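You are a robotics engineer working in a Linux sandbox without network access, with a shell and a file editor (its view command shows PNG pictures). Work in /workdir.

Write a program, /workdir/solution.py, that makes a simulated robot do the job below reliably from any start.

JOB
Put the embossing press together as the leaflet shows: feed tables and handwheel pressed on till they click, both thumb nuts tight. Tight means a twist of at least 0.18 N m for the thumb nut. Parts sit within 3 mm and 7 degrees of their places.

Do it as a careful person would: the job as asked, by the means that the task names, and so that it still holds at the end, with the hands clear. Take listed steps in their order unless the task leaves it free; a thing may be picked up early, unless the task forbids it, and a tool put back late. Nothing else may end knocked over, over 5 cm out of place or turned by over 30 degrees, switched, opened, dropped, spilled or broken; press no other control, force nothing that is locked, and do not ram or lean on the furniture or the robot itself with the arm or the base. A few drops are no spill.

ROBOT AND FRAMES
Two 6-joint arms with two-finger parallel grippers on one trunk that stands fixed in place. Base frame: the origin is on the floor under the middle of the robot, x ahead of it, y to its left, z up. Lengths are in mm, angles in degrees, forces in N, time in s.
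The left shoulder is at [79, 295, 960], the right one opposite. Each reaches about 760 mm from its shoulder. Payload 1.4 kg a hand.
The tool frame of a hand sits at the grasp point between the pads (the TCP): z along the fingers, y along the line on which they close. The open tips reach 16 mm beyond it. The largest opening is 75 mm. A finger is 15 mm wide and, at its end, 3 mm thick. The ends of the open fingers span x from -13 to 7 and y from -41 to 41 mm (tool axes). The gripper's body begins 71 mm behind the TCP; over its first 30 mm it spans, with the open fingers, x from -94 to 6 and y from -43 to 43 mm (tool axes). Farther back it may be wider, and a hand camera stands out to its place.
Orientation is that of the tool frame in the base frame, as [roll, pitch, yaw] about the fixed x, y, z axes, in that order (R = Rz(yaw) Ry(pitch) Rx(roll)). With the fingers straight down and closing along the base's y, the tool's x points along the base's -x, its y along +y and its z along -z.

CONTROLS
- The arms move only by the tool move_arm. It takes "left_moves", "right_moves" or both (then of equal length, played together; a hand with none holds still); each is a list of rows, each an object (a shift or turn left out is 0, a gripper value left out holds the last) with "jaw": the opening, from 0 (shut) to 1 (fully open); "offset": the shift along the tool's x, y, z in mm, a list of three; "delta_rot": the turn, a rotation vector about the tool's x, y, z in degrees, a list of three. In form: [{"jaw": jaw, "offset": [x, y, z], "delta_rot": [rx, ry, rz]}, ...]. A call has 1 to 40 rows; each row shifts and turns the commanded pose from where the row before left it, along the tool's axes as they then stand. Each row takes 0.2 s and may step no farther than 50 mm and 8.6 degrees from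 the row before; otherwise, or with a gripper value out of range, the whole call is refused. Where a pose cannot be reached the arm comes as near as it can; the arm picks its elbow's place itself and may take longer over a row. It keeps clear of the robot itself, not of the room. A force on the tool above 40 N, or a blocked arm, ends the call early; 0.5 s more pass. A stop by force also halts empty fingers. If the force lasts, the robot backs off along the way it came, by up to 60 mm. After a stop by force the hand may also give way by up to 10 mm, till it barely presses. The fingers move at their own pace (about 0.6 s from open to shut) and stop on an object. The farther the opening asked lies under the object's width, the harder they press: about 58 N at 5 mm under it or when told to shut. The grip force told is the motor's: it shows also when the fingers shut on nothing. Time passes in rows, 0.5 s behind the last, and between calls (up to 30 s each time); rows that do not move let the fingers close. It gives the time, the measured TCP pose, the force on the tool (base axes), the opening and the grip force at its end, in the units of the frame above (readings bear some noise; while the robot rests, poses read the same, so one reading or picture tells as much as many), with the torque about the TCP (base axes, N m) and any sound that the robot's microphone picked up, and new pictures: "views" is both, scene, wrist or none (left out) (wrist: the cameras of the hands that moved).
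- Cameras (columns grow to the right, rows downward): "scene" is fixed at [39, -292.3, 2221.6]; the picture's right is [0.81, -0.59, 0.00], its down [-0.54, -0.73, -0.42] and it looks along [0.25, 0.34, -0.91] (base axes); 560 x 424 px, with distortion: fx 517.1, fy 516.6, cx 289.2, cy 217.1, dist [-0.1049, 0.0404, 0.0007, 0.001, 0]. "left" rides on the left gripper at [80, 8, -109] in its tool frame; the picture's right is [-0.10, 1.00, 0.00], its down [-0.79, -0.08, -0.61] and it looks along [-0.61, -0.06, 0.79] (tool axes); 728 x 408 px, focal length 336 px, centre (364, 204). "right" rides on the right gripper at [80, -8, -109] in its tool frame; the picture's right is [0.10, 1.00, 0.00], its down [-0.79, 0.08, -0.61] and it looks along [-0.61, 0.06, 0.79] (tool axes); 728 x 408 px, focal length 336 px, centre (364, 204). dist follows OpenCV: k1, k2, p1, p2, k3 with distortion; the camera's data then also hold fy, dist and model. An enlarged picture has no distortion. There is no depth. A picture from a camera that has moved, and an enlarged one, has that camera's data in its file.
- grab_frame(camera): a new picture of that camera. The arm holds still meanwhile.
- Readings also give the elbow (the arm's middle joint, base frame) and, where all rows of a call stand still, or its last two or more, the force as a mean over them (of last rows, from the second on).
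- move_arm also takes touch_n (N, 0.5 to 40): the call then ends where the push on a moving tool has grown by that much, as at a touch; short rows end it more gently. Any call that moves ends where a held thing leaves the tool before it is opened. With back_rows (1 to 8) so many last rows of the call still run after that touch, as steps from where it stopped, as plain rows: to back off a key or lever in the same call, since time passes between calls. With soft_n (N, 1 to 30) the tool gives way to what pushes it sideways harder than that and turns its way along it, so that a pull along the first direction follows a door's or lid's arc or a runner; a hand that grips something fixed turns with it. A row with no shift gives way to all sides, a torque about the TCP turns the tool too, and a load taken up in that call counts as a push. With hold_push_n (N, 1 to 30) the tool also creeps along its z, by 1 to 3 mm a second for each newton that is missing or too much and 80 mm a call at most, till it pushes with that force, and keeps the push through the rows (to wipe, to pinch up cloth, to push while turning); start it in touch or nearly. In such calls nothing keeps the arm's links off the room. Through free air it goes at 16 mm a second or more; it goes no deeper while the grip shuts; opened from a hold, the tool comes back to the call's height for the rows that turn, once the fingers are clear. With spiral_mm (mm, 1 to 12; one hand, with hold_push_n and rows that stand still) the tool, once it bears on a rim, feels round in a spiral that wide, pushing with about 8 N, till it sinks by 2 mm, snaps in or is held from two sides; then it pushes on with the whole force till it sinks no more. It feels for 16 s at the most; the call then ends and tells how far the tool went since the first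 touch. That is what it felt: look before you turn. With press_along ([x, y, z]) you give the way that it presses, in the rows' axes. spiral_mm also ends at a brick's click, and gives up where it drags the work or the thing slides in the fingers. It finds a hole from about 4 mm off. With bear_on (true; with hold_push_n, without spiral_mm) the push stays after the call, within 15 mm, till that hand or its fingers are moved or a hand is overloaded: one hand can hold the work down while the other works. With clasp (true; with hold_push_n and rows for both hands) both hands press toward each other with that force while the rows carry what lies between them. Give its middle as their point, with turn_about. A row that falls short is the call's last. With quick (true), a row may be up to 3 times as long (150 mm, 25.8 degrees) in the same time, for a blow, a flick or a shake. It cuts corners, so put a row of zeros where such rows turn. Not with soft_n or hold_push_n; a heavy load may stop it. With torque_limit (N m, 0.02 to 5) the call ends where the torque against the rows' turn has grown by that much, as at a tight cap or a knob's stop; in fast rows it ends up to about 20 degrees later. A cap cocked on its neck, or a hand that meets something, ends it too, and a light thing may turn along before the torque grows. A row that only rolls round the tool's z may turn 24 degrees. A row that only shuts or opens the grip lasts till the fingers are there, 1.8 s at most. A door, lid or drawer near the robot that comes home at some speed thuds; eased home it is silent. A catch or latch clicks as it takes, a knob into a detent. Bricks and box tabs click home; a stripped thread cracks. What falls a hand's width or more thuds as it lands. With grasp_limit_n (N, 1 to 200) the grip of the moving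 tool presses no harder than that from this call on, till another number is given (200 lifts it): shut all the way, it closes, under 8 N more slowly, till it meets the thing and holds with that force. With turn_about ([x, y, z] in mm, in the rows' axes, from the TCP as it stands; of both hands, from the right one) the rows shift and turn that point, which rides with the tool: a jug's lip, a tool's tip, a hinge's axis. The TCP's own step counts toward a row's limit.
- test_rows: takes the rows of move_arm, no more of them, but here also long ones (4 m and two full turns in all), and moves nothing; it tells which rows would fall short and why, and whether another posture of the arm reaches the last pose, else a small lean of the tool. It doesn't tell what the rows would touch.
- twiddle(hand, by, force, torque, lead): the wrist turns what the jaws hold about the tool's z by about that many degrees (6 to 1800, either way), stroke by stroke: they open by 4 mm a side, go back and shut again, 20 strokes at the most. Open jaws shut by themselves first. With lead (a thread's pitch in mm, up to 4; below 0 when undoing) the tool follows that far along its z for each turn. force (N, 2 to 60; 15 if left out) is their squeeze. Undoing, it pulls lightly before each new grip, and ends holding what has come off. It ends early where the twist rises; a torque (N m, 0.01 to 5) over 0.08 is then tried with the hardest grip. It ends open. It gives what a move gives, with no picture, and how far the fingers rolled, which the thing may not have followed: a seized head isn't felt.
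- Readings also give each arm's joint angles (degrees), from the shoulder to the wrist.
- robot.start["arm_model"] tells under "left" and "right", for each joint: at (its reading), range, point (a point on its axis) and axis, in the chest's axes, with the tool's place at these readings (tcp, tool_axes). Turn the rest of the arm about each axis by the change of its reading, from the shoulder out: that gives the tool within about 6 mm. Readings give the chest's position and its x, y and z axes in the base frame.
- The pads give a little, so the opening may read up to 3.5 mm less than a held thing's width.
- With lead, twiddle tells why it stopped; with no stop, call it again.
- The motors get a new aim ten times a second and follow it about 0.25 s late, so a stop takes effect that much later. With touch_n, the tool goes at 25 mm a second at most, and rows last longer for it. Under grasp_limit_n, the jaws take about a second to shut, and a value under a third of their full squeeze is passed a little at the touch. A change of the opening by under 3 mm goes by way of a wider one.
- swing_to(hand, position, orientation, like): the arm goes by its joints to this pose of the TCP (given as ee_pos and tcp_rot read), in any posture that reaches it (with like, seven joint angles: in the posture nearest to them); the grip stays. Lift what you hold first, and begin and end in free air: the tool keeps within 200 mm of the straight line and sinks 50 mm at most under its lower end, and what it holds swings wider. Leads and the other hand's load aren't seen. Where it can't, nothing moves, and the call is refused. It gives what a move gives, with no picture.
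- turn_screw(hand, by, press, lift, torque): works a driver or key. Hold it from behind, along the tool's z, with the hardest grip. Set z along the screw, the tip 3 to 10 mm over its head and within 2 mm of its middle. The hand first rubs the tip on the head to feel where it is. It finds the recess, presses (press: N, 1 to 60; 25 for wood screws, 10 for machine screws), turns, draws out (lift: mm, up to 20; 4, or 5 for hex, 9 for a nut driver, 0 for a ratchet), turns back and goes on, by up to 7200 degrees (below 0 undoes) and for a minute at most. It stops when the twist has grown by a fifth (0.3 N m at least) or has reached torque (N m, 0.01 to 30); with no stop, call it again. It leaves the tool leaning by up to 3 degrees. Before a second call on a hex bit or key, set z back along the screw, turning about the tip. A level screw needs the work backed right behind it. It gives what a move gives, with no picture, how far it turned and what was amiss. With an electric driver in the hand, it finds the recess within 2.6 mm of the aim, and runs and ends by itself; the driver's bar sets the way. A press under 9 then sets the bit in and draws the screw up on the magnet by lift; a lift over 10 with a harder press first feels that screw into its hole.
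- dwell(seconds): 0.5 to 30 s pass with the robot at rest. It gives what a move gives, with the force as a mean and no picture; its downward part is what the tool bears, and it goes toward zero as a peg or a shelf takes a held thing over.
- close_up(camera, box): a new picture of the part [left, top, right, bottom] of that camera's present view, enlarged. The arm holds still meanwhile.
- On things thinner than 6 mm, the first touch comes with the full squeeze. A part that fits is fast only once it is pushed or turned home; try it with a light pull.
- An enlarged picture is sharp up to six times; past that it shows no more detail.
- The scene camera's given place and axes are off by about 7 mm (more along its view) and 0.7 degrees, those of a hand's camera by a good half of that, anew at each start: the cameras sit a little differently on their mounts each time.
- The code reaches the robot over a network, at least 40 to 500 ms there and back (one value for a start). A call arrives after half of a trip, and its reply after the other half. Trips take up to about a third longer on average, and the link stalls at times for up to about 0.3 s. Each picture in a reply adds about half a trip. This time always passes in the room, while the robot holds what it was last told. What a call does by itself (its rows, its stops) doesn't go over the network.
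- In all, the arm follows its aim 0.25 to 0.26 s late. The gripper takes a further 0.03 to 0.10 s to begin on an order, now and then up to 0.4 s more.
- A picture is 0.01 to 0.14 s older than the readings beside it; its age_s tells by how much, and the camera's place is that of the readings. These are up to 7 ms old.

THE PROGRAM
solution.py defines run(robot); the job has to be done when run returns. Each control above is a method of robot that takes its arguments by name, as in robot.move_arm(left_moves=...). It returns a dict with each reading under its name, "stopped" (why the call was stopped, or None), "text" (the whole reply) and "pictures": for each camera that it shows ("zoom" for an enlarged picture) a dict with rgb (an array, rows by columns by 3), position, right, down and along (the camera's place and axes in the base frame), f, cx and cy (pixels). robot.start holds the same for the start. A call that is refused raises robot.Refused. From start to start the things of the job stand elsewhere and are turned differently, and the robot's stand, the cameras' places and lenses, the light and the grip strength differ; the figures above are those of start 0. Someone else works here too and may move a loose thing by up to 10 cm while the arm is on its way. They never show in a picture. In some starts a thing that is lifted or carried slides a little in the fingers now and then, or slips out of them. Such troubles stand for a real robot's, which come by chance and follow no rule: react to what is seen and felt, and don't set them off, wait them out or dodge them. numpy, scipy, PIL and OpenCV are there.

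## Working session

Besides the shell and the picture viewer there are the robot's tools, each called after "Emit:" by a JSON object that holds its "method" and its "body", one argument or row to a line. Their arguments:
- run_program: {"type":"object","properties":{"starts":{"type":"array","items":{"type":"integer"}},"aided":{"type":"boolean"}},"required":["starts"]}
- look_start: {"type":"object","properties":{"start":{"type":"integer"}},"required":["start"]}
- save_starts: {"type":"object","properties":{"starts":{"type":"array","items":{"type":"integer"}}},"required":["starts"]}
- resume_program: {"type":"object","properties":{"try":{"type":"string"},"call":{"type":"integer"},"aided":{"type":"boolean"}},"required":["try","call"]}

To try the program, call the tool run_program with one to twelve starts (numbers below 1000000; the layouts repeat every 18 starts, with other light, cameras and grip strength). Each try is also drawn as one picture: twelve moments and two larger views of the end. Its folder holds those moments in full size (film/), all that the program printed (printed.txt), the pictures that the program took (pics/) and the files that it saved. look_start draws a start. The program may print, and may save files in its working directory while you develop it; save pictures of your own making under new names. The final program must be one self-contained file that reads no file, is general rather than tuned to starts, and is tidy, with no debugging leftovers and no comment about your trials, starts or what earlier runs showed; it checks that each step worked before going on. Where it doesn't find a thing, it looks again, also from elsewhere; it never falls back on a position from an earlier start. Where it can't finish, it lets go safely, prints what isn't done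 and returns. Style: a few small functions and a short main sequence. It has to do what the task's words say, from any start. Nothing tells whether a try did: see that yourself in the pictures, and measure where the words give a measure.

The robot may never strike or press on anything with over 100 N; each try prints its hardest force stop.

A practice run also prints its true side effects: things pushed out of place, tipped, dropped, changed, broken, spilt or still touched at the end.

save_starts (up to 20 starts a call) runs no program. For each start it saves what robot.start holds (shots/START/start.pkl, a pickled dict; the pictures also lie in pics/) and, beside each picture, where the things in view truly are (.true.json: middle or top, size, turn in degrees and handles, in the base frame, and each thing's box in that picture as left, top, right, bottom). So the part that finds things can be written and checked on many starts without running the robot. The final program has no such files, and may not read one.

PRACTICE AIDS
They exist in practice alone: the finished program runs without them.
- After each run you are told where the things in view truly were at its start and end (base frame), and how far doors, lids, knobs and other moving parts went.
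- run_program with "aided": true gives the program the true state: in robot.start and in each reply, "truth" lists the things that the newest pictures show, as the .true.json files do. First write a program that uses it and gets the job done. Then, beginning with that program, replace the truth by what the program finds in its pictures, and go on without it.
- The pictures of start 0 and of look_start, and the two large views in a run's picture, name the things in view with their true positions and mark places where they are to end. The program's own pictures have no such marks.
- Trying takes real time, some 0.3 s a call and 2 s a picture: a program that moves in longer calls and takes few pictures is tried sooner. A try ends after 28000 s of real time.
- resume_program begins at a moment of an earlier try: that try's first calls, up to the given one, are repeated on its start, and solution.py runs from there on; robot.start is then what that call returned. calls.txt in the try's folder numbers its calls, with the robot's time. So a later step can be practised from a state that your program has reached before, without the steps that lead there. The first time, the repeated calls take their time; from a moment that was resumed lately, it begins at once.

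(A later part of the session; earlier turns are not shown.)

```bash
cd /workdir; cat src/40_hand.py src/50_plan.py src/60_scene.py
```

```text
# ---------------------------------------------------------------- the arms

UP = np.array([0, 0, 1.0])
DOWN = turn("y", 180)
LIMITS = np.array([(-140, 140), (-88, 118), (16, 175), (-88, 88), (-88, 88), (-118, 118)])
FRICTION = np.array([0.27, 0.85, 0.4, 0.45, 0.45, 0.42])   # degrees by which a moving joint trails its aim
STIFFNESS = np.array([80, 80, 80, 10, 10, 10]) * 1000      # N mm a radian
TRAVEL_HEIGHT = BOARD_HEIGHT + 150


class Trouble(Exception):
    """Something went wrong that a fresh try may mend."""


class Lost(Trouble):
    """A part has to be looked for again."""

    def __init__(self, part, reason):
        super().__init__(reason)
        self.part = part


def tool_pose(q, shoulder):
    """Forward kinematics. Joints: swivel, shoulder, elbow, wrist pitch, wrist tilt, roll."""
    return (pose(shoulder) @ turn("z", q[0]) @ shift(20) @ turn("y", q[1]) @ shift(z=264) @ turn("y", q[2])
            @ shift(-60, 0, 245) @ turn("y", q[3]) @ shift(z=74) @ turn("x", q[4]) @ turn("z", q[5]) @ shift(44, 0, 166.7))


def joints(T, shoulder):
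    """Inverse kinematics for one pose or an array of them."""
    x, z = T[..., :3, 0], T[..., :3, 2]
    wrist = T[..., :3, 3] - 44 * x - 166.7 * z - shoulder
    swivel = np.arctan2(wrist[..., 1], wrist[..., 0])
    c, s = np.cos(swivel), np.sin(swivel)
    tilt = np.arcsin(np.clip(z[..., 0] * s - z[..., 1] * c, -1, 1))
    pitch = np.arctan2(z[..., 0] * c + z[..., 1] * s, z[..., 2]) % (2 * np.pi)
    out = np.hypot(wrist[..., 0], wrist[..., 1]) - 20 - 74 * np.sin(pitch)
    up = wrist[..., 2] - 74 * np.cos(pitch)
    forearm = np.hypot(60, 245)
    bend = np.arccos(np.clip((out ** 2 + up ** 2 - 264 ** 2 - forearm ** 2) / (2 * 264 * forearm), -1, 1))
    lift = np.arctan2(out, up) - np.arctan2(forearm * np.sin(bend), 264 + forearm * np.cos(bend))
    elbow = bend + np.arctan2(60, 245)
    ahead = np.stack([c * np.cos(pitch), s * np.cos(pitch), -np.sin(pitch)], -1)
    roll = np.arctan2((np.cross(ahead, x) * z).sum(-1), (ahead * x).sum(-1))
    return np.degrees(np.stack([swivel, lift, elbow, pitch - lift - elbow, tilt, roll], -1))


def between(A, B, step, swing):
    """Poses on the straight way from A to B, at most `step` mm and `swing` degrees apart."""
    way = gap(B, A)
    count = int(max(np.linalg.norm(way[:3]) / step, np.degrees(np.linalg.norm(way[3:])) / swing) - 1e-6) + 1
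    return [nudge(A, way * (k + 1) / count) for k in range(count)]


class Hand:
    """One arm. `read` and `aim` are the poses that its motors report and were told; `pose` is where it truly is."""

    def __init__(self, robot, side):
        self.robot, self.side, self.sign = robot, side, 1 if side == "left" else -1
        self.shoulder = np.array([60, 300 * self.sign, 960.0])
        self.bias, self.trim = np.zeros(6), np.zeros(6)     # by joint: of the readings, and of the commands
        self.held, self.parked, self.heard = None, False, ""
        self.note(robot.start)
        self.aim = self.read
        self.mount_camera(robot.start["pictures"][side])

    def note(self, reply):
        position, rotation, self.torque, self.width = (
            reply[f"{self.side}_{key}"] for key in ("ee_pos", "tcp_rot", "torque", "grip_width"))
        self.read = pose(position, Rotation.from_euler("xyz", rotation, degrees=True).as_matrix())
        self.heard += "".join(line for line in reply["text"].splitlines() if line.startswith("heard"))
        return reply

    def mount_camera(self, picture):
        """Find how the camera sits from where it sees the fingers."""
        axes = Rotation.from_matrix(np.c_[picture["right"], picture["down"], picture["along"]]).as_matrix()
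        nominal = inv(self.read) @ pose(picture["position"], axes)
        lines = [(line, (1, 0, 0)) for points in FINGER_LINES for line in on_both_fingers(points, self.width)]
        view, fingers = View(picture, nominal), Shape([], lines, spacing=0.7)
        found = best(fit(view, fingers, shift(x, y), (4, 4, 4, 0.03, 0.03, 0.03), ranges=(8, 5, 3, 2, 1.2))
                     for x, y in product((-4, 0, 4), repeat=2))
        self.mount = inv(found.T) @ nominal
        self.focal, self.half = picture["f"], np.array([picture["cx"], picture["cy"]])

    @property
    def q(self):
        return joints(self.read, self.shoulder)

    @property
    def pose(self):
        return tool_pose(self.q + self.bias, self.shoulder)

    def solve(self, T):
        """The joint readings at which the tool truly has a pose."""
        return joints(T, self.shoulder) - self.bias

    def reading_for(self, T):
        return tool_pose(self.solve(T), self.shoulder)

    def margin(self, T):
        """How many degrees the joints have to spare at a pose; below zero it is out of reach."""
        q = self.solve(T)
        return np.minimum(q - LIMITS[:, 0], LIMITS[:, 1] - q).min(-1)

    def meets_trunk(self, T):
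        return clearance(gripper_shape(75, whole=True), self.reading_for(T), [(SHAPES["trunk"], np.eye(4))], 3) < 3

    def leant(self, T, degrees):
        """The pose with its fingers leant away from the shoulder."""
        return nudge(T, np.r_[0, 0, 0, unit(np.cross(T[:3, 3] - self.shoulder, UP)) * np.radians(degrees)])

    def raised(self, T, height=TRAVEL_HEIGHT):
        """The pose over T at a height, leant as far as the wrist needs."""
        options = np.array([self.leant(moved(T, UP * max(0, height - T[2, 3])), lean) for lean in range(0, 60, 3)])
        return options[self.margin(options).clip(max=3).argmax()]

    def column(self, T):
        """The way up from a pose to the height of travel."""
        return [self.raised(T, height) for height in np.arange(TRAVEL_HEIGHT, T[2, 3] + 8, -16)[::-1]]

    def viewpoint(self, target, yaw, distance):
        """A high pose from which the camera sees the target past the fingers."""
        options = []
        for lean, aside, scale in product(range(-10, 60, 10), (0, 20, -20, 45, -45), (1, 0.85, 1.15)):
            R = pose(R=self.leant(pose(target) @ turn("z", yaw + aside) @ DOWN, lean)[:3, :3])
            T = moved(R, target - apply(R @ self.mount, unit(np.array([0, -0.2, 1])) * distance * scale))
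            if T[2, 3] >= TRAVEL_HEIGHT and self.margin(T) > 4:
                options.append(((lean / 25) ** 2 + (aside / 20) ** 2 + abs(scale - 1) / 0.15, T))
        return next((T for _, T in sorted(options, key=lambda option: option[0]) if not self.meets_trunk(T)), None)

    def follow(self, aims=(), opening=None, rest=0, **options):
        """Command the tool through these aims. Only a limit on the torque may stop it; tells whether one did."""
        aims = [T for A, B in zip([self.aim, *aims], aims) for T in between(A, B, 45, 8.4)]
        aims += [aims[-1] if aims else self.aim] * rest
        for first in range(0, len(aims), 40):
            chunk = aims[first:first + 40]
            steps = [gap(inv(A) @ B, np.eye(4)) for A, B in zip([self.aim, *chunk], chunk)]
            rows = [{"offset": s[:3].round(3).tolist(), "delta_rot": np.degrees(s[3:]).round(4).tolist()} for s in steps]
            if opening is not None:
                rows[0]["jaw"] = float(np.clip(opening / 75, 0, 1))
            reply = self.note(self.robot.move_arm(**{f"{self.side}_moves": rows}, **options))
            self.aim = self.read if reply["stopped"] or "out of reach" in reply["text"] else chunk[-1]
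            if reply["stopped"] and "torque_limit" in options:
                return True
            if reply["stopped"]:
                raise Trouble(f"the {self.side} arm stopped: {reply['stopped']}")
        return False

    def jaws(self, opening, force=200):
        self.follow(opening=opening, rest=3, grasp_limit_n=force)

    def give(self, q, force=(0, 0, 0), torque=(0, 0, 0)):
        """How far the soft joints must be led for the tool to bear its load and push with a force (N) and a torque (N mm)."""
        T = tool_pose(q, self.shoulder)
        weight = UP * (KINDS[self.held.kind].weight if self.held else 0)
        lever = T[:3, :3] @ self.held.grip[:3, 3] if self.held else np.zeros(3)
        rates = np.array([gap(tool_pose(q + 0.01 * e, self.shoulder), T) for e in np.eye(6)]) / np.radians(0.01)
        return np.degrees(rates @ np.r_[weight + force, np.cross(lever, weight) + torque] / STIFFNESS)

    def glide(self, goals, step=3, swing=3, push=(0, 0, 0), **options):
        """Move through true poses, each joint led by its friction, its load and a push."""
        path = self.solve(np.array([T for A, B in zip([self.pose, *goals], goals) for T in between(A, B, step, swing)]))
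        lead = joints(self.aim, self.shoulder) - self.q - self.trim - self.give(self.q)
        strained, lead = lead - lead.clip(-FRICTION, FRICTION), lead.clip(-FRICTION, FRICTION)
        aims = []
        for k, change in enumerate(np.diff([self.q, *path], axis=0)):
            lead, share = (lead + 4 * change).clip(-FRICTION, FRICTION), min(1, (k + 1) / 2)
            effort = self.give(path[k], share * np.array(push)) + (1 - share) * strained
            aims.append(tool_pose(path[k] + self.trim + lead + effort, self.shoulder))
        return self.follow(aims, **options)

    def land(self, T, tries=1, way=UP, up=7, side=3, tolerance=0.5):
        """Come to a pose exactly: always from the same side, and again with what was missed added."""
        top = moved(T, way * up + side * unit(np.cross(UP, T[:3, 3] - self.shoulder)))
        for _ in range(tries):
            far = apart(top, self.pose)[0] > 14
            self.glide(between(self.pose, top, 15 if far else 5, 5) + between(top, T, 2.5, 2), 16, 6)
            miss = gap(T, self.pose)
            if np.linalg.norm(miss[:3]) > 14:
                raise Trouble(f"the {self.side} hand is held up")
            self.trim += 0.5 * (self.solve(T) - self.q)
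            along = miss[:3] @ way
            if np.abs(miss[:3] - way * along).max() < tolerance and abs(along) < 2 and apart(T, self.pose)[1] < 1:
                return

    def rise(self):
        if self.pose[2, 3] < TRAVEL_HEIGHT - 15:
            self.glide(self.column(self.pose), 17, 8)

    def travel(self, T, opening=None):
        """Go by the joints to a high pose. The last, absolute command makes the aim certain again."""
        self.rise()
        a, b, self.parked = self.q + self.bias, joints(T, self.shoulder), False
        path = [self.raised(tool_pose(q, self.shoulder)) for q in np.linspace(a, b, int((abs(a - b) / [4, 4, 4, 6, 6, 7.5]).max()) + 2)[1:]]
        self.follow([self.reading_for(P) for P in path], opening)
        aim = self.reading_for(T)
        try:
            self.note(self.robot.swing_to(hand=self.side, position=aim[:3, 3].tolist(),
                                          orientation=Rotation.from_matrix(aim[:3, :3]).as_euler("xyz", degrees=True).tolist()))
        except self.robot.Refused:
            aim = self.read
        self.aim, self.trim = aim, np.zeros(6)

    def descend(self, T, opening=None, **landing):
        """Travel to over a pose and come down to it."""
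        column = self.column(T)[::-1] or [T]
        self.travel(column[0], opening)
        if column[2:]:
            self.glide(column[1:-1], 17, 8)
        self.land(T, **landing)

    def park(self):
        if not self.parked:
            self.travel(shift(230, 440 * self.sign, 980) @ turn("z", 30 * self.sign) @ DOWN)
            self.parked = True

    def look(self, points=None, border=25):
        """A picture, enlarged around these points if any are given."""
        eye = self.pose @ self.mount
        if points is None:
            picture = self.robot.grab_frame(camera=self.side)["pictures"][self.side]
        else:
            local = apply(inv(eye), points)
            u = np.clip(self.focal * local[:, :2] / np.maximum(local[:, 2:], 1), -self.half, self.half)
            reach = self.half * np.clip(((np.ptp(u, axis=0) / 2 + border) / self.half).max(), 0.2, 0.98)
            centre = self.half + np.clip((u.min(0) + u.max(0)) / 2, reach - self.half, self.half - reach)
            area = np.r_[centre - reach, centre + reach].round().astype(int).tolist()
            picture = self.robot.close_up(camera=self.side, box=area)["pictures"]["zoom"]
        return View(picture, eye, [(gripper_shape(round(self.width)), self.pose)])


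# ---------------------------------------------------------------- choosing grasps

@dataclass
class Kind:
    """How a kind of part is held and put in. Heights count from its seat, along the way in."""
    widths: dict        # by the yaw of the fingers' closing line, 0 for the part's y
    centres: list       # the points that the pads may close on
    shifts: tuple       # of the grasp, across the closing line
    stances: list       # turns that leave the part looking the same
    entry: float = 0    # where it first meets the press
    sunk: float = 0     # where it is surely in
    release: float = 0  # where the fingers let go
    weight: float = 0   # N
    slack: float = 7    # by how much the fingers open to let go
    roll: float = 0     # where the wrist had best stand at the seat
    way: tuple = (0, 0, 1)
    skews: tuple = (0,)     # by how much the closing fingers may have to swivel it


HALF_TURNS = [np.eye(4), turn("z", 180)]
ROLLS = [turn("x", a) for a in (0, 12, -12, 24, -24)]
KINDS = {
    "frame": Kind({90: 11.9}, [(50, 0, 57), (-50, 0, 57)], (0,), [np.eye(4)], weight=15.8, slack=20),
    "table": Kind({0: 40, 90: 58}, [(0, 0, 2)], (0, 9, -9), HALF_TURNS, 4.5, 2.8, slack=12),
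    "steel": Kind({0: 28}, [(0, 0, 1.5)], (0, -10, 10, 20), ROLLS, 55, 46, 22, 2.5),
    "block": Kind({90: 21, 0: 20}, [(0, 0, 2), (0, 0, 4.5)], (0,), [a @ b for a in HALF_TURNS for b in (np.eye(4), turn("x", 180))], 42, 38.5, 9),
    "brass": Kind({0: 28}, [(0, 0, 0)], (0, -10, 10, 20), [a @ b for a in HALF_TURNS for b in ROLLS], 26, 17, 0, 2.3),
    "bridge": Kind({0: 43.8}, [(0, 0, 5)], (0,), HALF_TURNS, 19, 15, weight=1.2, skews=(0, 20, -20)),
    "nut": Kind({0: 27}, [(0, 0, 1), (0, 0, 3.5)], (0,), [turn("z", a) for a in range(0, 360, 30)], 11, 7.2, 5, slack=17, roll=-85),
    "wheel": Kind({0: 47}, [(0, 0, 0)], (0,), [turn("x", a) for a in np.arange(0, 360, 22.5)], 12, 6, slack=14, way=(1, 0, 0)),
}
PAD_CENTRE = 9      # mm ahead of the TCP
HOVER = 42          # mm over a grasp, where the hand takes its last look


@dataclass(eq=False)
class Part:
    kind: str
    T: np.ndarray
    grip: np.ndarray = None     # its pose in the tool's axes while a hand holds it
    seat: np.ndarray = None     # its pose in the frame's axes once it is in

    @property
    def shape(self):
        return SHAPES[self.kind]


@dataclass
class Grasp:
    T: np.ndarray       # the tool in the part's axes
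    width: float
    tilt: float = 0
    skew: float = 0
    cost: float = 0

    @property
    def opening(self):
        return min(75, self.width + 14 + abs(self.skew) // 2)

    @property
    def take(self):
        """The tool in the part's axes before the fingers close."""
        return turn("z", self.skew) @ self.T


@dataclass
class Move:
    """Which hand takes a part how, from which pose to which."""
    cost: float = np.inf
    hand: Hand = None
    part: Part = None
    grasp: Grasp = None
    start: np.ndarray = None
    goal: np.ndarray = None
    seat: np.ndarray = None     # the goal in the frame's axes, if it is a seat


@lru_cache(None)
def grasps(name):
    kind = KINDS[name]
    return [Grasp(pose(centre) @ turn("z", yaw + side) @ shift(-forward) @ turn("y", tilt) @ DOWN @ shift(z=-PAD_CENTRE),
                  width, tilt, skew, abs(forward) / 15 + abs(skew) / 4 + (centre[2] - kind.centres[0][2]) * 0.8)
            for (yaw, width), centre, side, forward, tilt, skew
            in product(kind.widths.items(), kind.centres, (0, 180), kind.shifts, range(-180, 180, 10), kind.skews)]


def working_grasps(name):
    """The grasps with which the camera sees a part go in, a nut can be turned and the frame hangs well."""
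    return [grasp for grasp in grasps(name) if abs(grasp.tilt) <= {"nut": 20, "frame": 40}.get(name, 50)
            and (name != "block" or grasp.width > 20)]


def strain(hand, tools, lifts, roll=0):
    """What it costs an arm to take each of these poses and to lift it; infinite where it can't."""
    margin = np.min([hand.margin(pose(lift) @ tools) for lift in lifts], axis=0)
    lean = np.degrees(np.arccos(-tools[..., 2, 2].clip(-1, 1)))
    cost = ((16 - margin).clip(min=0) / 8) ** 2 + (lean / 28) ** 2 + 3 * abs(tools[..., 2, 1])
    cost += ((hand.solve(tools)[..., 5] - roll) / (35 if roll else 150)) ** 2
    return np.where((margin < 3) | (lean > 65), np.inf, cost)


def crowding(hand, poses, openings, obstacles):
    """What it costs a hand to pass these poses among the obstacles; infinite if it can't."""
    room = 7
    for T in poses:
        room = clearance(gripper_shape(*openings, whole=True), T, obstacles, room)
        if room < 0 or hand.meets_trunk(T):
            return np.inf
    return ((7 - room) / 2.5) ** 2 + 4 * max(0, 1.5 - room)


def roomiest(hand, tools, costs, limit, lifts, openings, obstacles):
    """Of these tool poses, the one that costs least with its crowding, if under the limit."""
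    choice = np.inf, None
    for k in np.argsort(costs)[:12]:
        if costs[k] < min(limit, choice[0]):
            poses = [moved(tools[k], lift) for lift in lifts]
            poses.append(hand.raised(poses[-1], poses[-1][2, 3] + 45))
            choice = min(choice, (costs[k] + crowding(hand, poses, openings, obstacles), k), key=lambda c: c[0])
    return choice


def plan_move(hands, part, choices, goals, prices, lifts, obstacles, limit=np.inf, roll=0):
    """The cheapest way to take a part, by one of these grasps, to one of these goals."""
    kind, takeoff, options = KINDS[part.kind], [0 * UP, 18 * UP, HOVER * UP], []
    starts, tools = part.T @ np.array(kind.stances), np.array([grasp.T for grasp in choices])[:, None]
    for hand in hands:
        picks = strain(hand, starts @ np.array([grasp.take for grasp in choices])[:, None], takeoff)
        usable = np.flatnonzero(picks.min(1) < limit)
        for k, there in zip(usable, strain(hand, goals @ tools[usable], lifts, roll) + prices):
            options.append((choices[k].cost + picks[k].min() + there.min(), hand, choices[k], picks[k], there))
    move = Move()
    for least, hand, grasp, here, there in sorted(options, key=lambda option: option[0]):
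        spare = min(limit, move.cost) - grasp.cost
        if least - grasp.cost >= spare:
            break
        b, goal = roomiest(hand, goals @ grasp.T, there, spare - here.min(), lifts,
                           (grasp.width, grasp.width + kind.slack), obstacles)
        if b < spare:
            a, start = roomiest(hand, starts @ grasp.take, here, spare - b, takeoff, (grasp.width, grasp.opening), obstacles)
            if a + b < spare:
                move = Move(grasp.cost + a + b, hand, part, grasp, starts[start], goals[goal])
    return move


# ---------------------------------------------------------------- what is where

KIT = {"bridge": 1, "wheel": 1, "brass": 1, "table": 2, "steel": 1, "nut": 2, "block": 2}
CRADLED = ("bridge", "wheel", "brass", "steel")
WORKPLACE = np.array([440, 0, BOARD_HEIGHT])    # in front of the robot
STATIONS = [(0, -10, 150, 0), (1, -10, -210, 0), (1, 20, -120, 70), (0, 20, 120, -70), (1, -60, -30, 0), (0, -60, 0, 0),
            (1, 20, -280, -60), (0, 0, 220, 50), (1, 60, -200, 100), (0, 60, 0, -100)]   # hand, x and y on the board, yaw


class Scene:
    """The hands, and all that they have found."""

    def __init__(self, robot):
        self.hands = [Hand(robot, side) for side in ("left", "right")]
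        self.board, self.frame, self.press = Part("board", None), Part("frame", None), SHAPES["frame"]
        self.loose, self.seated, self.rests, self.sightings = [], [], [], []

    def things(self, but=None):
        """The (shape, pose) of all that stands on the table."""
        parts = [part for part in (self.frame, *self.loose) if part is not but and part.grip is None and part.T is not None]
        seated = [(part.shape, self.frame.T @ part.seat) for part in self.seated if but is not self.frame]
        return [(part.shape, part.T) for part in parts] + seated

    def obstacles(self, but=None):
        return [(SHAPES[name], self.board.T) for name in ("bench", "board", "leaflet")] + self.things(but)

    def missing(self, kind):
        return KIT[kind] - sum(part.kind == kind for part in self.loose + self.seated)

    def seat(self, part, seat):
        part.seat = seat
        self.loose.remove(part)
        self.seated.append(part)
        self.press = joined([(self.frame.shape, np.eye(4))] + [(part.shape, part.seat) for part in self.seated])

    def make_way_for(self, hand):
        self.hands[hand is self.hands[0]].park()

    def visit(self, hand, target, yaw=0, distance=400):
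        """Bring a hand's camera to bear on a place; tells whether it could."""
        T = hand.viewpoint(np.array(target, float), yaw, distance)
        if T is not None:
            self.make_way_for(hand)
            hand.travel(T)
        return T is not None

    def survey(self):
        """Find the board and the frame, learn from them how far the arms misread, and find the parts."""
        front = sum(self.calibrate(hand) for hand in self.hands)
        if self.frame.T is None or not front:
            raise Trouble("the press frame was not found")
        if front < 0:
            self.frame.T = self.frame.T @ turn("z", 180)
        self.search()
        self.rests += [(part.shape, part.T) for part in self.loose if part.kind in CRADLED]

    def calibrate(self, hand):
        """Look at the board and the frame from several sides. Gives the evidence for the frame's front."""
        for x, y, yaw in ((0, 60, 0), (60, -60, 0), (-60, 120, -40), (0, 0, 40)):
            middle = WORKPLACE if self.board.T is None else self.board.T[:3, 3]
            if self.visit(hand, middle + [x, y * hand.sign, 0], yaw * hand.sign, 450):
                found = spot_board(hand.look())
                if found.score > 0.4 and found.count > 190:
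                    self.learn(hand, self.board, found)
                    if self.frame.T is not None or self.find_press(hand):
                        break
        evidence = 0
        for yaw in (-10, -95) if self.frame.T is not None else ():
            if self.visit(hand, self.frame.T[:3, 3] + 30 * UP, yaw * hand.sign, 290):
                view, found = self.sight_press(hand, 30)
                if found.score > SURE + 0.05:
                    evidence += lettering(view, found.T)
                    self.learn(hand, self.frame, found)
        return evidence

    def learn(self, hand, landmark, found):
        """Add a sighting, and adjust the joints' biases and the landmarks to all sightings."""
        spread = np.linalg.inv(found.weight / 12 + np.eye(6) * 1e-4) + np.diag(np.repeat([1.5, np.radians(0.4)], 3) ** 2)
        self.sightings.append((hand, hand.q, landmark, inv(hand.pose) @ found.T, np.linalg.cholesky(np.linalg.inv(spread)).T))
        if landmark.T is None:
            landmark.T = found.T
        marks = [mark for mark in (self.board, self.frame) if mark.T is not None]

        def unpack(x):
            x = x.reshape(-1, 6)
            return dict(zip(self.hands, x)), {mark: nudge(mark.T, step) for mark, step in zip(marks, x[2:])}

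        def misfit(x):
            bias, at = unpack(x)
            errors = [root @ gap(tool_pose(q + bias[arm], arm.shoulder) @ seen, at[mark]) for arm, q, mark, seen, root in self.sightings]
            level = [(at[mark][2] - [0, 0, 1, BOARD_HEIGHT]) / [tilt, tilt, 1, 2] for mark, tilt in zip(marks, (0.001, 0.03))]
            return np.concatenate(errors + level + [bias[arm] / [1, 1, 1, 3, 3, 3] for arm in self.hands])

        start = np.concatenate([arm.bias for arm in self.hands] + [np.zeros(6)] * len(marks))
        bias, at = unpack(least_squares(misfit, start, x_scale="jac", max_nfev=12).x)
        for arm in self.hands:
            arm.bias = bias[arm]
        for mark in marks:
            mark.T = at[mark]

    def sight_press(self, hand, reach, focus=None):
        """A picture of the press, and its fit near where it is expected."""
        view = hand.look(apply(self.frame.T, self.press.corners if focus is None else focus), 10 + reach)
        hiding = [(part.shape, hand.pose @ part.grip) for part in self.loose if part is hand.held]
        return view, locate(view, self.press, self.frame.T, reach, hiding)

    def find_press(self, hand):
        """Search the hand's view for the press; tells whether it is there."""
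        for place in blobs(hand.look(), "frame", self.board.T, (), 2):
            view = hand.look(place + box(-90, 90, -90, 90, -25, 70), 0)
            found = recognise(view, "frame", self.press, place, self.board.T, ())
            if found.score > SURE + 0.05:
                flipped = self.frame.T is not None and found.T[:3, 0] @ self.frame.T[:3, 0] < 0
                self.frame.T = found.T @ turn("z", 180 * flipped)
                return True
        return False

    def search(self, near=None):
        """Look from one place after another until no part is missing, and again from close by where there is doubt."""
        stations, checked = [(self.hands[k], apply(self.board.T, (x, y, 0)), yaw) for k, x, y, yaw in STATIONS], []
        if near is not None:
            stations.insert(0, (self.hands[int(near[1] < 0)], [*near[:2], BOARD_HEIGHT], 0))
        for k, (hand, target, yaw) in enumerate(stations):
            if not any(map(self.missing, KIT)) or not self.visit(hand, target, yaw):
                continue
            wide = hand.look()
            doubts = [(*self.examine(hand, wide, kind, place, 1), kind)
                      for kind in KIT for place in blobs(wide, kind, self.board.T, self.things(), 8) if self.missing(kind)]
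            self.rests += [(SHAPES["rest"], shift(*place[:2], BOARD_HEIGHT))
                           for place in blobs(wide, "rest", self.board.T, self.things() + self.rests, 4)]
            for trust, place, kind in sorted(doubts, key=lambda doubt: -doubt[0]):
                new = all(kind != other or np.linalg.norm(place - there) > 30 for other, there in checked)
                if k and 0.3 < trust < 1 and new and self.missing(kind):
                    checked.append((kind, place))
                    self.look_closer(kind, place)

    def look_closer(self, kind, place):
        hands = self.hands[::1 if place[1] > 0 else -1]
        for hand, yaw in product(hands, (0, -70)):
            if self.visit(hand, place, yaw * hand.sign, 290):
                trust, place = self.examine(hand, hand.look(), kind, place, 0.8)
                if not 0.4 < trust < 0.8 or yaw:
                    return

    def examine(self, hand, wide, kind, place, enough):
        """Look at a place enlarged, and take note of a part that is clearly there. Gives the trust in it and its place."""
        shape, known = SHAPES[kind], self.things() + [(SHAPES["trunk"], LEVEL)]
        view = hand.look(place + box(-1, 1, -1, 1, -0.3, 0.3) * (shape.radius + 10), 5)
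        found = recognise(view, kind, shape, place, self.board.T, known)
        hanging = floor_gap(shape, found.T, self.board.T)
        T = raised_along_sight(view, found.T, -hanging)
        if abs(hanging) > 22 or clearance(shape, T, self.things(), 1) < -3:
            return 0, place
        trust = belief(view, kind, found, known, board_colour(wide, self.board.T))
        if trust >= enough:
            self.loose.append(Part(kind, T))
        return trust, apply(T, shape.middle)
```

```bash
cd /workdir; cat src/70_handling.py src/80_fitting.py src/90_main.py
```

```text
# ---------------------------------------------------------------- picking and placing

def plan_seating(scene, part, seats, limit):
    """The cheapest move of a part straight into one of these seats."""
    kind, frame = KINDS[part.kind], scene.frame.T
    way, goals = frame[:3, :3] @ kind.way, np.array([frame @ seat @ stance for seat in seats for stance in kind.stances])
    lifts = [way * height for height in (kind.release, kind.release + 12, kind.entry + 14)]
    move = plan_move(scene.hands, part, working_grasps(part.kind), goals, 0, lifts, scene.obstacles(part), limit, kind.roll)
    move.seat = move.hand and inv(frame) @ move.goal
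    return move


def free_spots(scene, part, count=6):
    """Bare places on the board, some way apart, those easiest to reach first."""
    spots = apply(scene.board.T, list(product(range(-80, 81, 20), range(-240, 241, 20), [0])))
    taken = np.vstack([apply(T, shape.points[::3]) for shape, T in scene.things(part) + scene.rests])
    room = np.linalg.norm(spots[:, None, :2] - taken[:, :2], axis=2).min(1) - part.shape.radius
    room = np.minimum(room, np.linalg.norm(spots - scene.frame.T[:3, 3], axis=1) - 85 - part.shape.radius)
    cost = (45 - room).clip(min=0) * 6 + np.linalg.norm(spots[:, :2] - [340, 0], axis=1)
    chosen = []
    for k in np.argsort(cost):
        if room[k] > 10 and len(chosen) < count and all(np.linalg.norm(spots[k] - spot) > 50 for spot in chosen):
            chosen.append(spots[k])
    return chosen


def layings(scene, part, rests):
    """Poses in which a part may be laid on the board."""
    yaw = np.degrees(np.arctan2(scene.frame.T[1, 0], scene.frame.T[0, 0]))
    return [moved(lying(part.shape, turn("z", yaw + aside) @ rest, 0), spot)
            for spot, aside, rest in product(free_spots(scene, part), (0, 60, -60), rests)]


def plan_staging(scene, part, seats):
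    """The cheapest move of a part to a bare place from which it can go in, or failing that onto another side."""
    kind, goals, prices, start = KINDS[part.kind], [], [], part.T
    tips = [LEVEL] + [turn(axis, degrees) for axis in "xy" for degrees in (14, -14) if start[2, 2] < 0.5]
    for part.T in layings(scene, part, [LEVEL]):
        onward = plan_seating(scene, part, seats, 18).cost
        for tip, stance in product(tips, kind.stances) if onward < np.inf else ():
            goals.append(moved(lying(part.shape, pose(R=part.T[:3, :3]) @ tip @ stance, 0), [*part.T[:2, 3], scene.board.T[2, 3]]))
            prices.append(onward + 3 * (tip is not LEVEL))
    part.T = start
    if start[2, 2] < -0.5:
        sides = layings(scene, part, [turn(axis, degrees) for axis in "xy" for degrees in (100, -100)])
        goals, prices = goals + sides, prices + [40] * len(sides)
    if not goals:
        return Move()
    return plan_move(scene.hands, part, grasps(part.kind), np.array(goals), np.array(prices), [0 * UP, 30 * UP], scene.obstacles(part))


def choose(scene, kind, seats):
    """The next move for a part of this kind: straight in if that is comfortable, else by way of the board."""
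    parts = [part for part in scene.loose if part.kind == kind]
    for plan in (lambda part: plan_seating(scene, part, seats, 13), lambda part: plan_staging(scene, part, seats),
                 lambda part: plan_seating(scene, part, seats, np.inf)):
        move = min(map(plan, parts), key=lambda move: move.cost, default=Move())
        if move.hand:
            return move
    raise Lost(parts[0], f"no {kind} can be reached") if parts else Trouble(f"no {kind} was found")


def look_before_picking(scene, move):
    """Measure from close by where a part lies. Small parts may prove to lie on another side than it seemed."""
    part, known = move.part, scene.things(move.part)
    view = move.hand.look(apply(move.start, part.shape.corners), 35)
    found = locate(view, part.shape, move.start, 18, known, (10, 10, 8, 5, 5, 8))
    if part.shape.radius < 25:
        other = recognise(view, part.kind, part.shape, found.T[:3, 3], scene.board.T, known)
        if merit(view, part.shape, other, known) > 1.12 * merit(view, part.shape, found, known):
            found = other
    if found.score < SURE or merit(view, part.shape, found, known) < 0.5 * LOOKS[part.kind].clear:
        raise Lost(part, f"the {part.kind} is not where it was")
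    part.T = min((found.T @ stance for stance in KINDS[part.kind].stances[:4 * (part.kind == "block") or 1]),
                 key=lambda T: apart(T, move.start)[1])
    distance, degrees = apart(part.T, move.start)
    if distance > 17 or degrees > 14:
        part.T = raised_along_sight(view, part.T, max(0, -floor_gap(part.shape, part.T, scene.board.T)))
        raise Trouble(f"the {part.kind} lies otherwise than it seemed")


def pick(scene, move):
    """Take a part and make sure that it is held."""
    hand, part, grasp = move.hand, move.part, move.grasp
    across = (move.start @ grasp.take)[:3, 1]
    way = unit(UP - across * across[2])
    scene.make_way_for(hand)
    hand.descend(moved(move.start @ grasp.take, way * HOVER), grasp.opening)
    look_before_picking(scene, move)
    hand.land(part.T @ grasp.take, 2, way, up=10, side=1, tolerance=2)
    hand.jaws(0)
    if not -3.5 < hand.width - grasp.width < 2:
        hand.jaws(grasp.opening)
        raise Lost(part, f"the fingers missed the {part.kind}")
    part.grip, hand.held = inv(grasp.T), part
    part.grip[[0, 2], 3] = (inv(hand.pose) @ part.T)[[0, 2], 3]
    return way


def lift(hand, way):
    hand.glide([moved(hand.pose, way * 24)], 6)
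    hand.rise()


def let_go(hand, opening):
    """Hand the weight over, open, and draw the fingers out straight."""
    part, hand.held = hand.held, None
    part.T, part.grip, here = hand.pose @ part.grip, None, hand.pose
    hand.glide([here] * 3)
    hand.jaws(opening)
    hand.glide([moved(here, UP * 30)], 4)


def put_down(hand, goal):
    """Set the held part on the board."""
    tool = goal @ inv(hand.held.grip)
    hand.descend(moved(tool, UP * 8))
    hand.glide([moved(tool, -UP * 3)], 2)
    part = hand.held
    let_go(hand, min(75, hand.width + 14))
    part.T = goal


def frame_discomfort(T):
    """How awkward it is for the arms to work on a frame that stands so. Best the stub points ahead and to the right."""
    skew = (np.degrees(np.arctan2(T[1, 0], T[0, 0])) + 150) % 180 - 90
    return (max(0, T[0, 3] - 400) / 45) ** 2 + ((T[1, 3] - 15) / 70) ** 2 + (max(0, abs(skew) - 15) / 15) ** 2 + (T[1, 0] > 0)


def plan_carry(scene):
    """The move and the path that bring the frame to a handier place, if there is one."""
    frame, others = scene.frame, scene.things(scene.frame) + scene.rests
    goals = [scene.board.T @ shift(x, y, 0.8) @ turn("z", yaw)
             for x, y, yaw in product(range(-70, 71, 14), range(-168, 169, 14), (-90, -75, -60, -45, 105, 120, 135))]
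    costs = [frame_discomfort(T) + np.dot(apart(T, frame.T), (0.004, 0.008)) for T in goals]
    choice = frame_discomfort(frame.T) - 1.5, None, None
    for k in np.argsort(costs):
        if costs[k] >= choice[0]:
            break
        room = clearance(frame.shape, goals[k], others, 45)
        cost = costs[k] + ((45 - room) / 16) ** 2
        if room > 8 and cost < choice[0] - 0.2:
            move = plan_move(scene.hands, frame, working_grasps("frame"), goals[k][None], 0, [0 * UP, 30 * UP], scene.obstacles(frame))
            for height in (8, 25, 42, 60) if move.hand else ():
                path = [moved(T, UP * height) for T in [frame.T, *between(frame.T, goals[k], 11, 6)]]
                if (move.hand.margin(np.array(path) @ move.grasp.T).min() > 3
                        and all(clearance(frame.shape, T, others, 6) >= 6 for T in path[1:])):
                    choice = cost, move, path
                    break
    return choice[1:]


def set_frame_down(scene, hand):
    """Lower the frame onto the board where it hangs, and let go. The arm stalls when the board takes the weight."""
    T = hand.pose @ scene.frame.grip
    with suppress(Trouble):
        hand.glide([moved(hand.pose, UP * min(0, scene.board.T[2, 3] - 1.5 - T[2, 3]))], 5)
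    let_go(hand, hand.width + KINDS["frame"].slack)


def position_frame(scene):
    """Stand the frame where both arms reach all its seats."""
    move, path = plan_carry(scene)
    if move:
        hand = move.hand
        pick(scene, move)
        tools = [T @ inv(scene.frame.grip) for T in path]
        tools[0] = moved(hand.pose, path[0][:3, 3] - move.start[:3, 3])
        with suppress(Trouble):
            hand.glide([hand.pose, hand.pose, tools[0], *tools, moved(tools[-1], move.goal[:3, 3] - path[-1][:3, 3])], 12, 7)
        set_frame_down(scene, hand)
        refind_press(scene, hand)


def refind_press(scene, hand):
    """Look for the press where it was, and then all over the board."""
    for arm, yaw, distance in ((hand, 0, 290), *product(scene.hands, (-10, -70), [400])):
        if scene.visit(arm, scene.frame.T[:3, 3] + 30 * UP, yaw * arm.sign, distance):
            found = scene.sight_press(arm, 25)[1]
            if found.score > SURE + 0.05:
                scene.frame.T = found.T
                return
            if scene.find_press(arm):
                return
    raise Trouble("the press was not found")


# ---------------------------------------------------------------- putting parts in

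TIGHT = 0.42        # N m as read at the wrist, whose own friction is up to 0.1
LIGHT_GRIP = 8      # N: enough to run a nut down, too little to strip it
ASIDE = [(0, 0), (1.2, 0), (-1.2, 0), (0, 1.2), (0, -1.2), (2.4, 0), (-2.4, 0), (0, 0)]


class Fitting:
    """A held part on its way into its seat."""

    def __init__(self, scene, move):
        self.scene, self.hand, self.part, self.grasp, self.seat = scene, move.hand, move.part, move.grasp, move.seat
        self.kind = KINDS[self.part.kind]

    @property
    def way(self):
        return self.scene.frame.T[:3, :3] @ self.kind.way

    def place(self, height):
        """The part's pose at a height over its seat."""
        return moved(self.scene.frame.T @ self.seat, self.way * height)

    def tool(self, height):
        return self.place(height) @ inv(self.part.grip)

    def height(self, T=None):
        """How far a pose, or else the held part, is from the seat along the way in."""
        return gap(self.hand.pose @ self.part.grip if T is None else T, self.place(0))[:3] @ self.way

    def gauge(self, reach=5):
        """Measure in one picture how the part sits in the fingers and where the press stands."""
        scene, hand, shape = self.scene, self.hand, self.part.shape
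        press, held, axes = [(scene.press, scene.frame.T)], hand.pose @ self.part.grip, hand.pose[:3, :3]
        view = hand.look(np.vstack([apply(held, shape.corners), apply(scene.frame.T, box(-60, 60, -50, 50, 12, 70))]), reach)
        starts = [(0, 0, 0), (2.5, 2, 0), (-2.5, -2, 0), (2, -2.5, 0), (-2, 2.5, 0)] + [(0, 0, 7), (0, 0, -7)] * (reach > 8)
        found = best(fit(view, shape, nudge(held, np.r_[axes @ (x, 0, z), axes[:, 1] * np.radians(tilt)]), (3, 1, 3, 1.5, 6, 2.5),
                         axes, press, (8, 4, 2, 1.2), expected=held) for x, z, tilt in starts)
        frame = locate(view, scene.press, scene.frame.T, reach, [(shape, found.T)])
        if found.score < 0.4 or frame.score < 0.4:
            raise Trouble(f"the {self.part.kind} can't be made out over the press")
        self.part.grip, scene.frame.T = inv(hand.pose) @ found.T, frame.T

    def approach(self):
        """Bring the part to just short of the press."""
        near = self.kind.entry + 13
        self.hand.descend(moved(self.tool(near), UP * 25 * (1 - self.way[2])))
        self.gauge(18)
        if self.hand.margin(self.tool(self.kind.release)) < 1:
            raise Trouble(f"the {self.part.kind} has shifted in the fingers")

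    def hover(self, goal):
        """Come to a pose that depends on the measurements, until these agree."""
        for _ in range(3):
            self.hand.land(goal(), 3, self.way, up=6)
            self.gauge()
            miss = gap(goal(), self.hand.pose)[:3]
            if np.linalg.norm(miss - self.way * (miss @ self.way)) < 1:
                return

    def back_out(self, height):
        self.hand.glide([moved(self.hand.pose, self.way * max(0, height - self.height()))], 4)

    def peck(self, asides=ASIDE):
        """Lower the part lightly, a little to one side each time that it meets the rim. Yields each time that it is in."""
        for ahead, across in asides:
            y = self.hand.pose[:3, 1]
            aside = ahead * np.cross(self.way, y) + across * y
            self.hover(lambda: moved(self.tool(self.kind.entry + 2.5), aside))
            self.hand.glide([moved(self.tool(self.kind.sunk - 3), aside)], 2, push=-1.5 * self.way)
            if self.height() < self.kind.sunk:
                yield
            self.back_out(self.kind.entry + 3)
        raise Trouble(f"the {self.part.kind} does not go in")

    def dip(self):
        """Lead a roller in with its near end low, so that its collars find their way between the uprights."""
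        def dipped(height, back, degrees=6):
            T = self.place(height)
            near = T[:3, 0] * np.sign(T[:3, 0] @ self.hand.pose[:3, 0])
            end = T[:3, 3] + 43 * near
            return pose(end - back * near) @ spin(np.cross(UP, near) * np.radians(degrees)) @ pose(-end) @ self.tool(height)

        entry = self.kind.entry
        for _ in range(3):
            self.hover(lambda: dipped(entry + 2, 3))
            self.hand.glide([dipped(entry - 8, 3), dipped(entry - 9, -2.5)], 2)
            self.hand.glide([dipped(entry - 20, -2, 4), self.tool(self.kind.release + 1)], 4)
            self.gauge()
            if self.height() < self.kind.release + 6 and apart(self.hand.pose, self.tool(0))[1] < 4:
                return
            self.back_out(entry + 6)
        raise Trouble(f"the {self.part.kind} roller does not go in")

    def clicked(self):
        return self.hand.heard.rfind("snap") > self.hand.heard.rfind("pop")

    def press(self, forces):
        """Push harder and harder until it clicks."""
        here = self.hand.pose
        for force in forces:
            if not self.clicked():
                self.hand.glide([here] * 3, push=-force * self.way, rest=1)

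    def release(self):
        let_go(self.hand, min(75, self.grasp.width + self.kind.slack))

    def sight(self, expected, doubt=(2, 2, 3, 2, 2, 2), reach=5, focus=None):
        """Look at the press and at the part that has been let go in it."""
        scene, before = self.scene, self.scene.frame.T
        view, frame = scene.sight_press(self.hand, reach, focus)
        if frame.score > 0.4:
            scene.frame.T = frame.T
        T = scene.frame.T @ inv(before) @ expected
        return best(fit(view, self.part.shape, moved(T, self.way * up) @ stance, doubt, screens=[(scene.press, scene.frame.T)])
                    for up, stance in product((0, 3), [turn("z", a) for a in (0, 10, 20)] if self.part.kind == "nut" else [LEVEL]))

    def confirm(self):
        """See that the part sits in its place."""
        found = self.sight(self.place(0), (2, 2, 3, 2, 2, 10 if self.part.kind == "nut" else 2))
        if found.score < 0.35:
            raise Lost(self.part, f"the {self.part.kind} is not in the press")
        self.part.T = found.T
        if apart(found.T, self.place(0))[0] > 3:
            raise Trouble(f"the {self.part.kind} does not sit right")
        self.scene.seat(self.part, self.seat)


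def fit_table(job):
    """Lower it into its pocket, and click it home from above with the fingertips."""
    next(job.peck())
    top = moved(job.tool(0), UP * 20.2)
    job.release()
    for _ in range(2):
        if not job.clicked():
            job.hand.jaws(6)
            job.hand.land(moved(top, UP * 4), 2, tolerance=1.5)
            job.hand.glide([top], 2)
            job.press((3, 6, 9, 13, 18))
            job.hand.glide([moved(top, UP * 20)], 4)
    job.hand.jaws(job.grasp.opening)
    job.part.T = job.place(1)
    if not job.clicked():
        raise Trouble("the feed table does not click")


def fit_roller(job):
    job.dip()
    job.release()


def fit_loosely(job):
    """A bearing block or the bridge."""
    for _ in job.peck():
        job.hand.glide([job.tool(job.kind.release)], 4)
        if job.height() < job.kind.release + 4:
            return job.release()


def fit_wheel(job):
    """Slide it onto the stub and push until it clicks."""
    for _ in job.peck():
        job.hand.glide([job.tool(0)], 2)
        job.press((3, 6, 9, 13, 18))
        if job.clicked():
            return job.release()


class Wrench:
    """A hand that turns a nut on its stud, stroke by stroke."""

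    def __init__(self, job):
        self.job, self.hand, self.height = job, job.hand, job.height()

    def stroke(self, grip):
        """The longest reachable run of tool poses round the stud, clockwise."""
        tools = np.array([self.job.place(self.height) @ turn("z", -yaw) @ grip for yaw in np.arange(0, 720, 7.5)])
        reachable = np.r_[False, self.hand.margin(tools) > 6, False]
        runs = np.flatnonzero(np.diff(reachable)).reshape(-1, 2)
        return list(tools[slice(*runs[np.diff(runs).argmax()])])

    def rest_of(self, stroke):
        """The poses of a stroke that lie ahead of the hand."""
        return [T for T in stroke if self.hand.solve(T)[5] > self.hand.q[5] + 2]

    def start(self):
        """Turn the nut that is still held, and pull lightly to see whether the thread has taken it."""
        job, hand = self.job, self.hand
        hand.glide(self.rest_of(self.stroke(inv(job.part.grip))), 20, 8, push=-1.5 * UP, rest=1)
        here = hand.pose
        hand.glide([moved(here, 4 * UP)], 2, push=1.5 * UP, rest=1)
        if hand.pose[2, 3] - here[2, 3] > 2.5:
            hand.glide([moved(here, 8 * UP)])
            hand.glide([moved(T, 8 * UP) for T in self.stroke(inv(job.part.grip))[:1:-1]], 20, 8)
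            return False
        hand.glide([here] * 2)
        hand.held = job.part.grip = None
        return True

    def wind_back(self):
        """Open, go back to the start of a stroke and look how high the nut stands; tells how far it has sunk."""
        job, hand, grip = self.job, self.hand, turn("y", -15) @ DOWN @ shift(z=-10)
        hand.jaws(job.grasp.width + job.kind.slack)
        stroke = self.stroke(grip)
        hand.glide([T for T in stroke[::-1] if hand.solve(T)[5] < hand.q[5]] or stroke[:1], 20, 8)
        hand.trim += 0.5 * (hand.solve(stroke[0]) - hand.q)
        found = job.sight(job.place(self.height), (0.5, 0.5, 3, 2, 2, 10), 8, apply(job.seat, box(-35, 35, -35, 35, -40, 15)))
        if found.score < 0.4:
            raise Lost(job.part, "the thumb nut is off its stud")
        before, self.height, job.part.T = self.height, job.height(found.T), found.T
        self.turn = self.stroke(grip)
        hand.glide(self.turn[:1] * 2)
        return before - self.height

    def run_down(self):
        self.hand.jaws(0, LIGHT_GRIP)
        self.hand.glide(self.turn[1:], 20, 8, push=-UP, rest=1)

    def tighten(self):
        """Turn slowly with the full grip; tells whether the twist came up."""
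        hand, stud = self.hand, self.job.place(0)
        hand.jaws(0)
        for _ in range(60):
            degrees = np.clip((TIGHT + 0.05 - hand.torque[2]) / np.radians(STIFFNESS[5] / 1000), 0.7, 2.5)
            hand.follow([stud @ turn("z", -degrees) @ inv(stud) @ hand.aim], rest=1)
            if hand.torque[2] > TIGHT:
                hand.glide([hand.pose] * 2)
                return True
        return False


def fit_nut(job):
    """Start it on its thread, run it down with a light grip, and tighten it by measure."""
    wrench = next(wrench for wrench in (Wrench(job) for _ in job.peck()) if wrench.start())
    for _ in range(22):
        sunk = wrench.wind_back()
        if sunk > 0.3 or wrench.height > 2:
            wrench.run_down()
        elif wrench.tighten():
            job.hand.jaws(job.grasp.width + job.kind.slack)
            return job.hand.glide([moved(job.hand.pose, 30 * UP)], 4)
    raise Trouble("the thumb nut does not get tight")


# ---------------------------------------------------------------- the job

def both(seat):
    return [seat, turn("z", 180) @ seat]


STEPS = [("table", "feed tables", fit_table, both(shift(0, 37.1, 27.5))),
         ("steel", "steel roller", fit_roller, [shift(z=30.2)]),
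         ("block", "bearing blocks", fit_loosely, both(shift(50, 0, 44.7))),
         ("brass", "brass roller", fit_roller, [shift(z=59.2)]),
         ("bridge", "bridge bar", fit_loosely, [shift(z=77.2)]),
         ("nut", "thumb nuts", fit_nut, both(shift(50, 13.5, 95.2))),
         ("wheel", "handwheel", fit_wheel, [shift(75, 0, 30.2)])]


def free_hands(scene):
    """Lay down whatever is still held, and lift the hands clear."""
    for hand in scene.hands:
        part = hand.held
        if part and hand.width < min(KINDS[part.kind].widths.values()) - 6:
            hand.held = part.grip = None
            scene.loose.remove(part)
        elif part is scene.frame:
            set_frame_down(scene, hand)
        elif part:
            hand.glide([moved(hand.pose, 12 * (scene.frame.T[:3, :3] @ KINDS[part.kind].way))])
            goals = np.array([T @ stance for T in layings(scene, part, [LEVEL]) for stance in KINDS[part.kind].stances])
            tools = goals @ inv(part.grip)
            _, k = roomiest(hand, tools, strain(hand, tools, [0 * UP, 30 * UP]), np.inf, [0 * UP], (round(hand.width) + 14,), scene.obstacles())
            put_down(hand, goals[k])
        hand.rise()


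def recover(scene, trouble):
    """Get back to a state that is known."""
    print("Trouble:", trouble)
    hand = min(scene.hands, key=lambda hand: hand.parked)
    where = hand.pose[:3, 3]
    if isinstance(trouble, Lost) and trouble.part in scene.loose:
        scene.loose.remove(trouble.part)
    free_hands(scene)
    refind_press(scene, hand)
    scene.search(where)


def install(scene, kind, procedure, seats):
    """One move: a part of this kind goes into a free seat, or to where it can be taken better."""
    move = choose(scene, kind, seats)
    lift(move.hand, pick(scene, move))
    if move.seat is None:
        return put_down(move.hand, move.goal)
    move.hand.heard = ""
    job = Fitting(scene, move)
    job.approach()
    procedure(job)
    job.confirm()


def persist(scene, action, done, tries=10):
    """Repeat an action until it has done its work, with a recovery after each trouble."""
    trouble = None
    for _ in range(tries):
        try:
            if trouble:
                recover(scene, trouble)
            trouble = None
            if not done():
                action()
            if done():
                return
        except Trouble as error:
            trouble = error
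    raise trouble or Trouble("too many tries")


def run(robot):
    scene, todo = Scene(robot), list(STEPS)

    def free(seats):
        return [seat for seat in seats if all(apart(seat, part.seat)[0] > 5 for part in scene.seated)]

    try:
        scene.survey()
        for kind, _, procedure, seats in STEPS:
            if kind in ("table", "steel"):
                persist(scene, lambda: position_frame(scene), lambda: plan_carry(scene)[0] is None, 3)
            persist(scene, lambda: install(scene, kind, procedure, free(seats)), lambda: not free(seats))
            todo.pop(0)
        print("The press is put together.")
    except Trouble as trouble:
        print(f"Not done: {', '.join(step[1] for step in todo)} ({trouble}).")
        free_hands(scene)
    for hand in scene.hands:
        hand.park()
```

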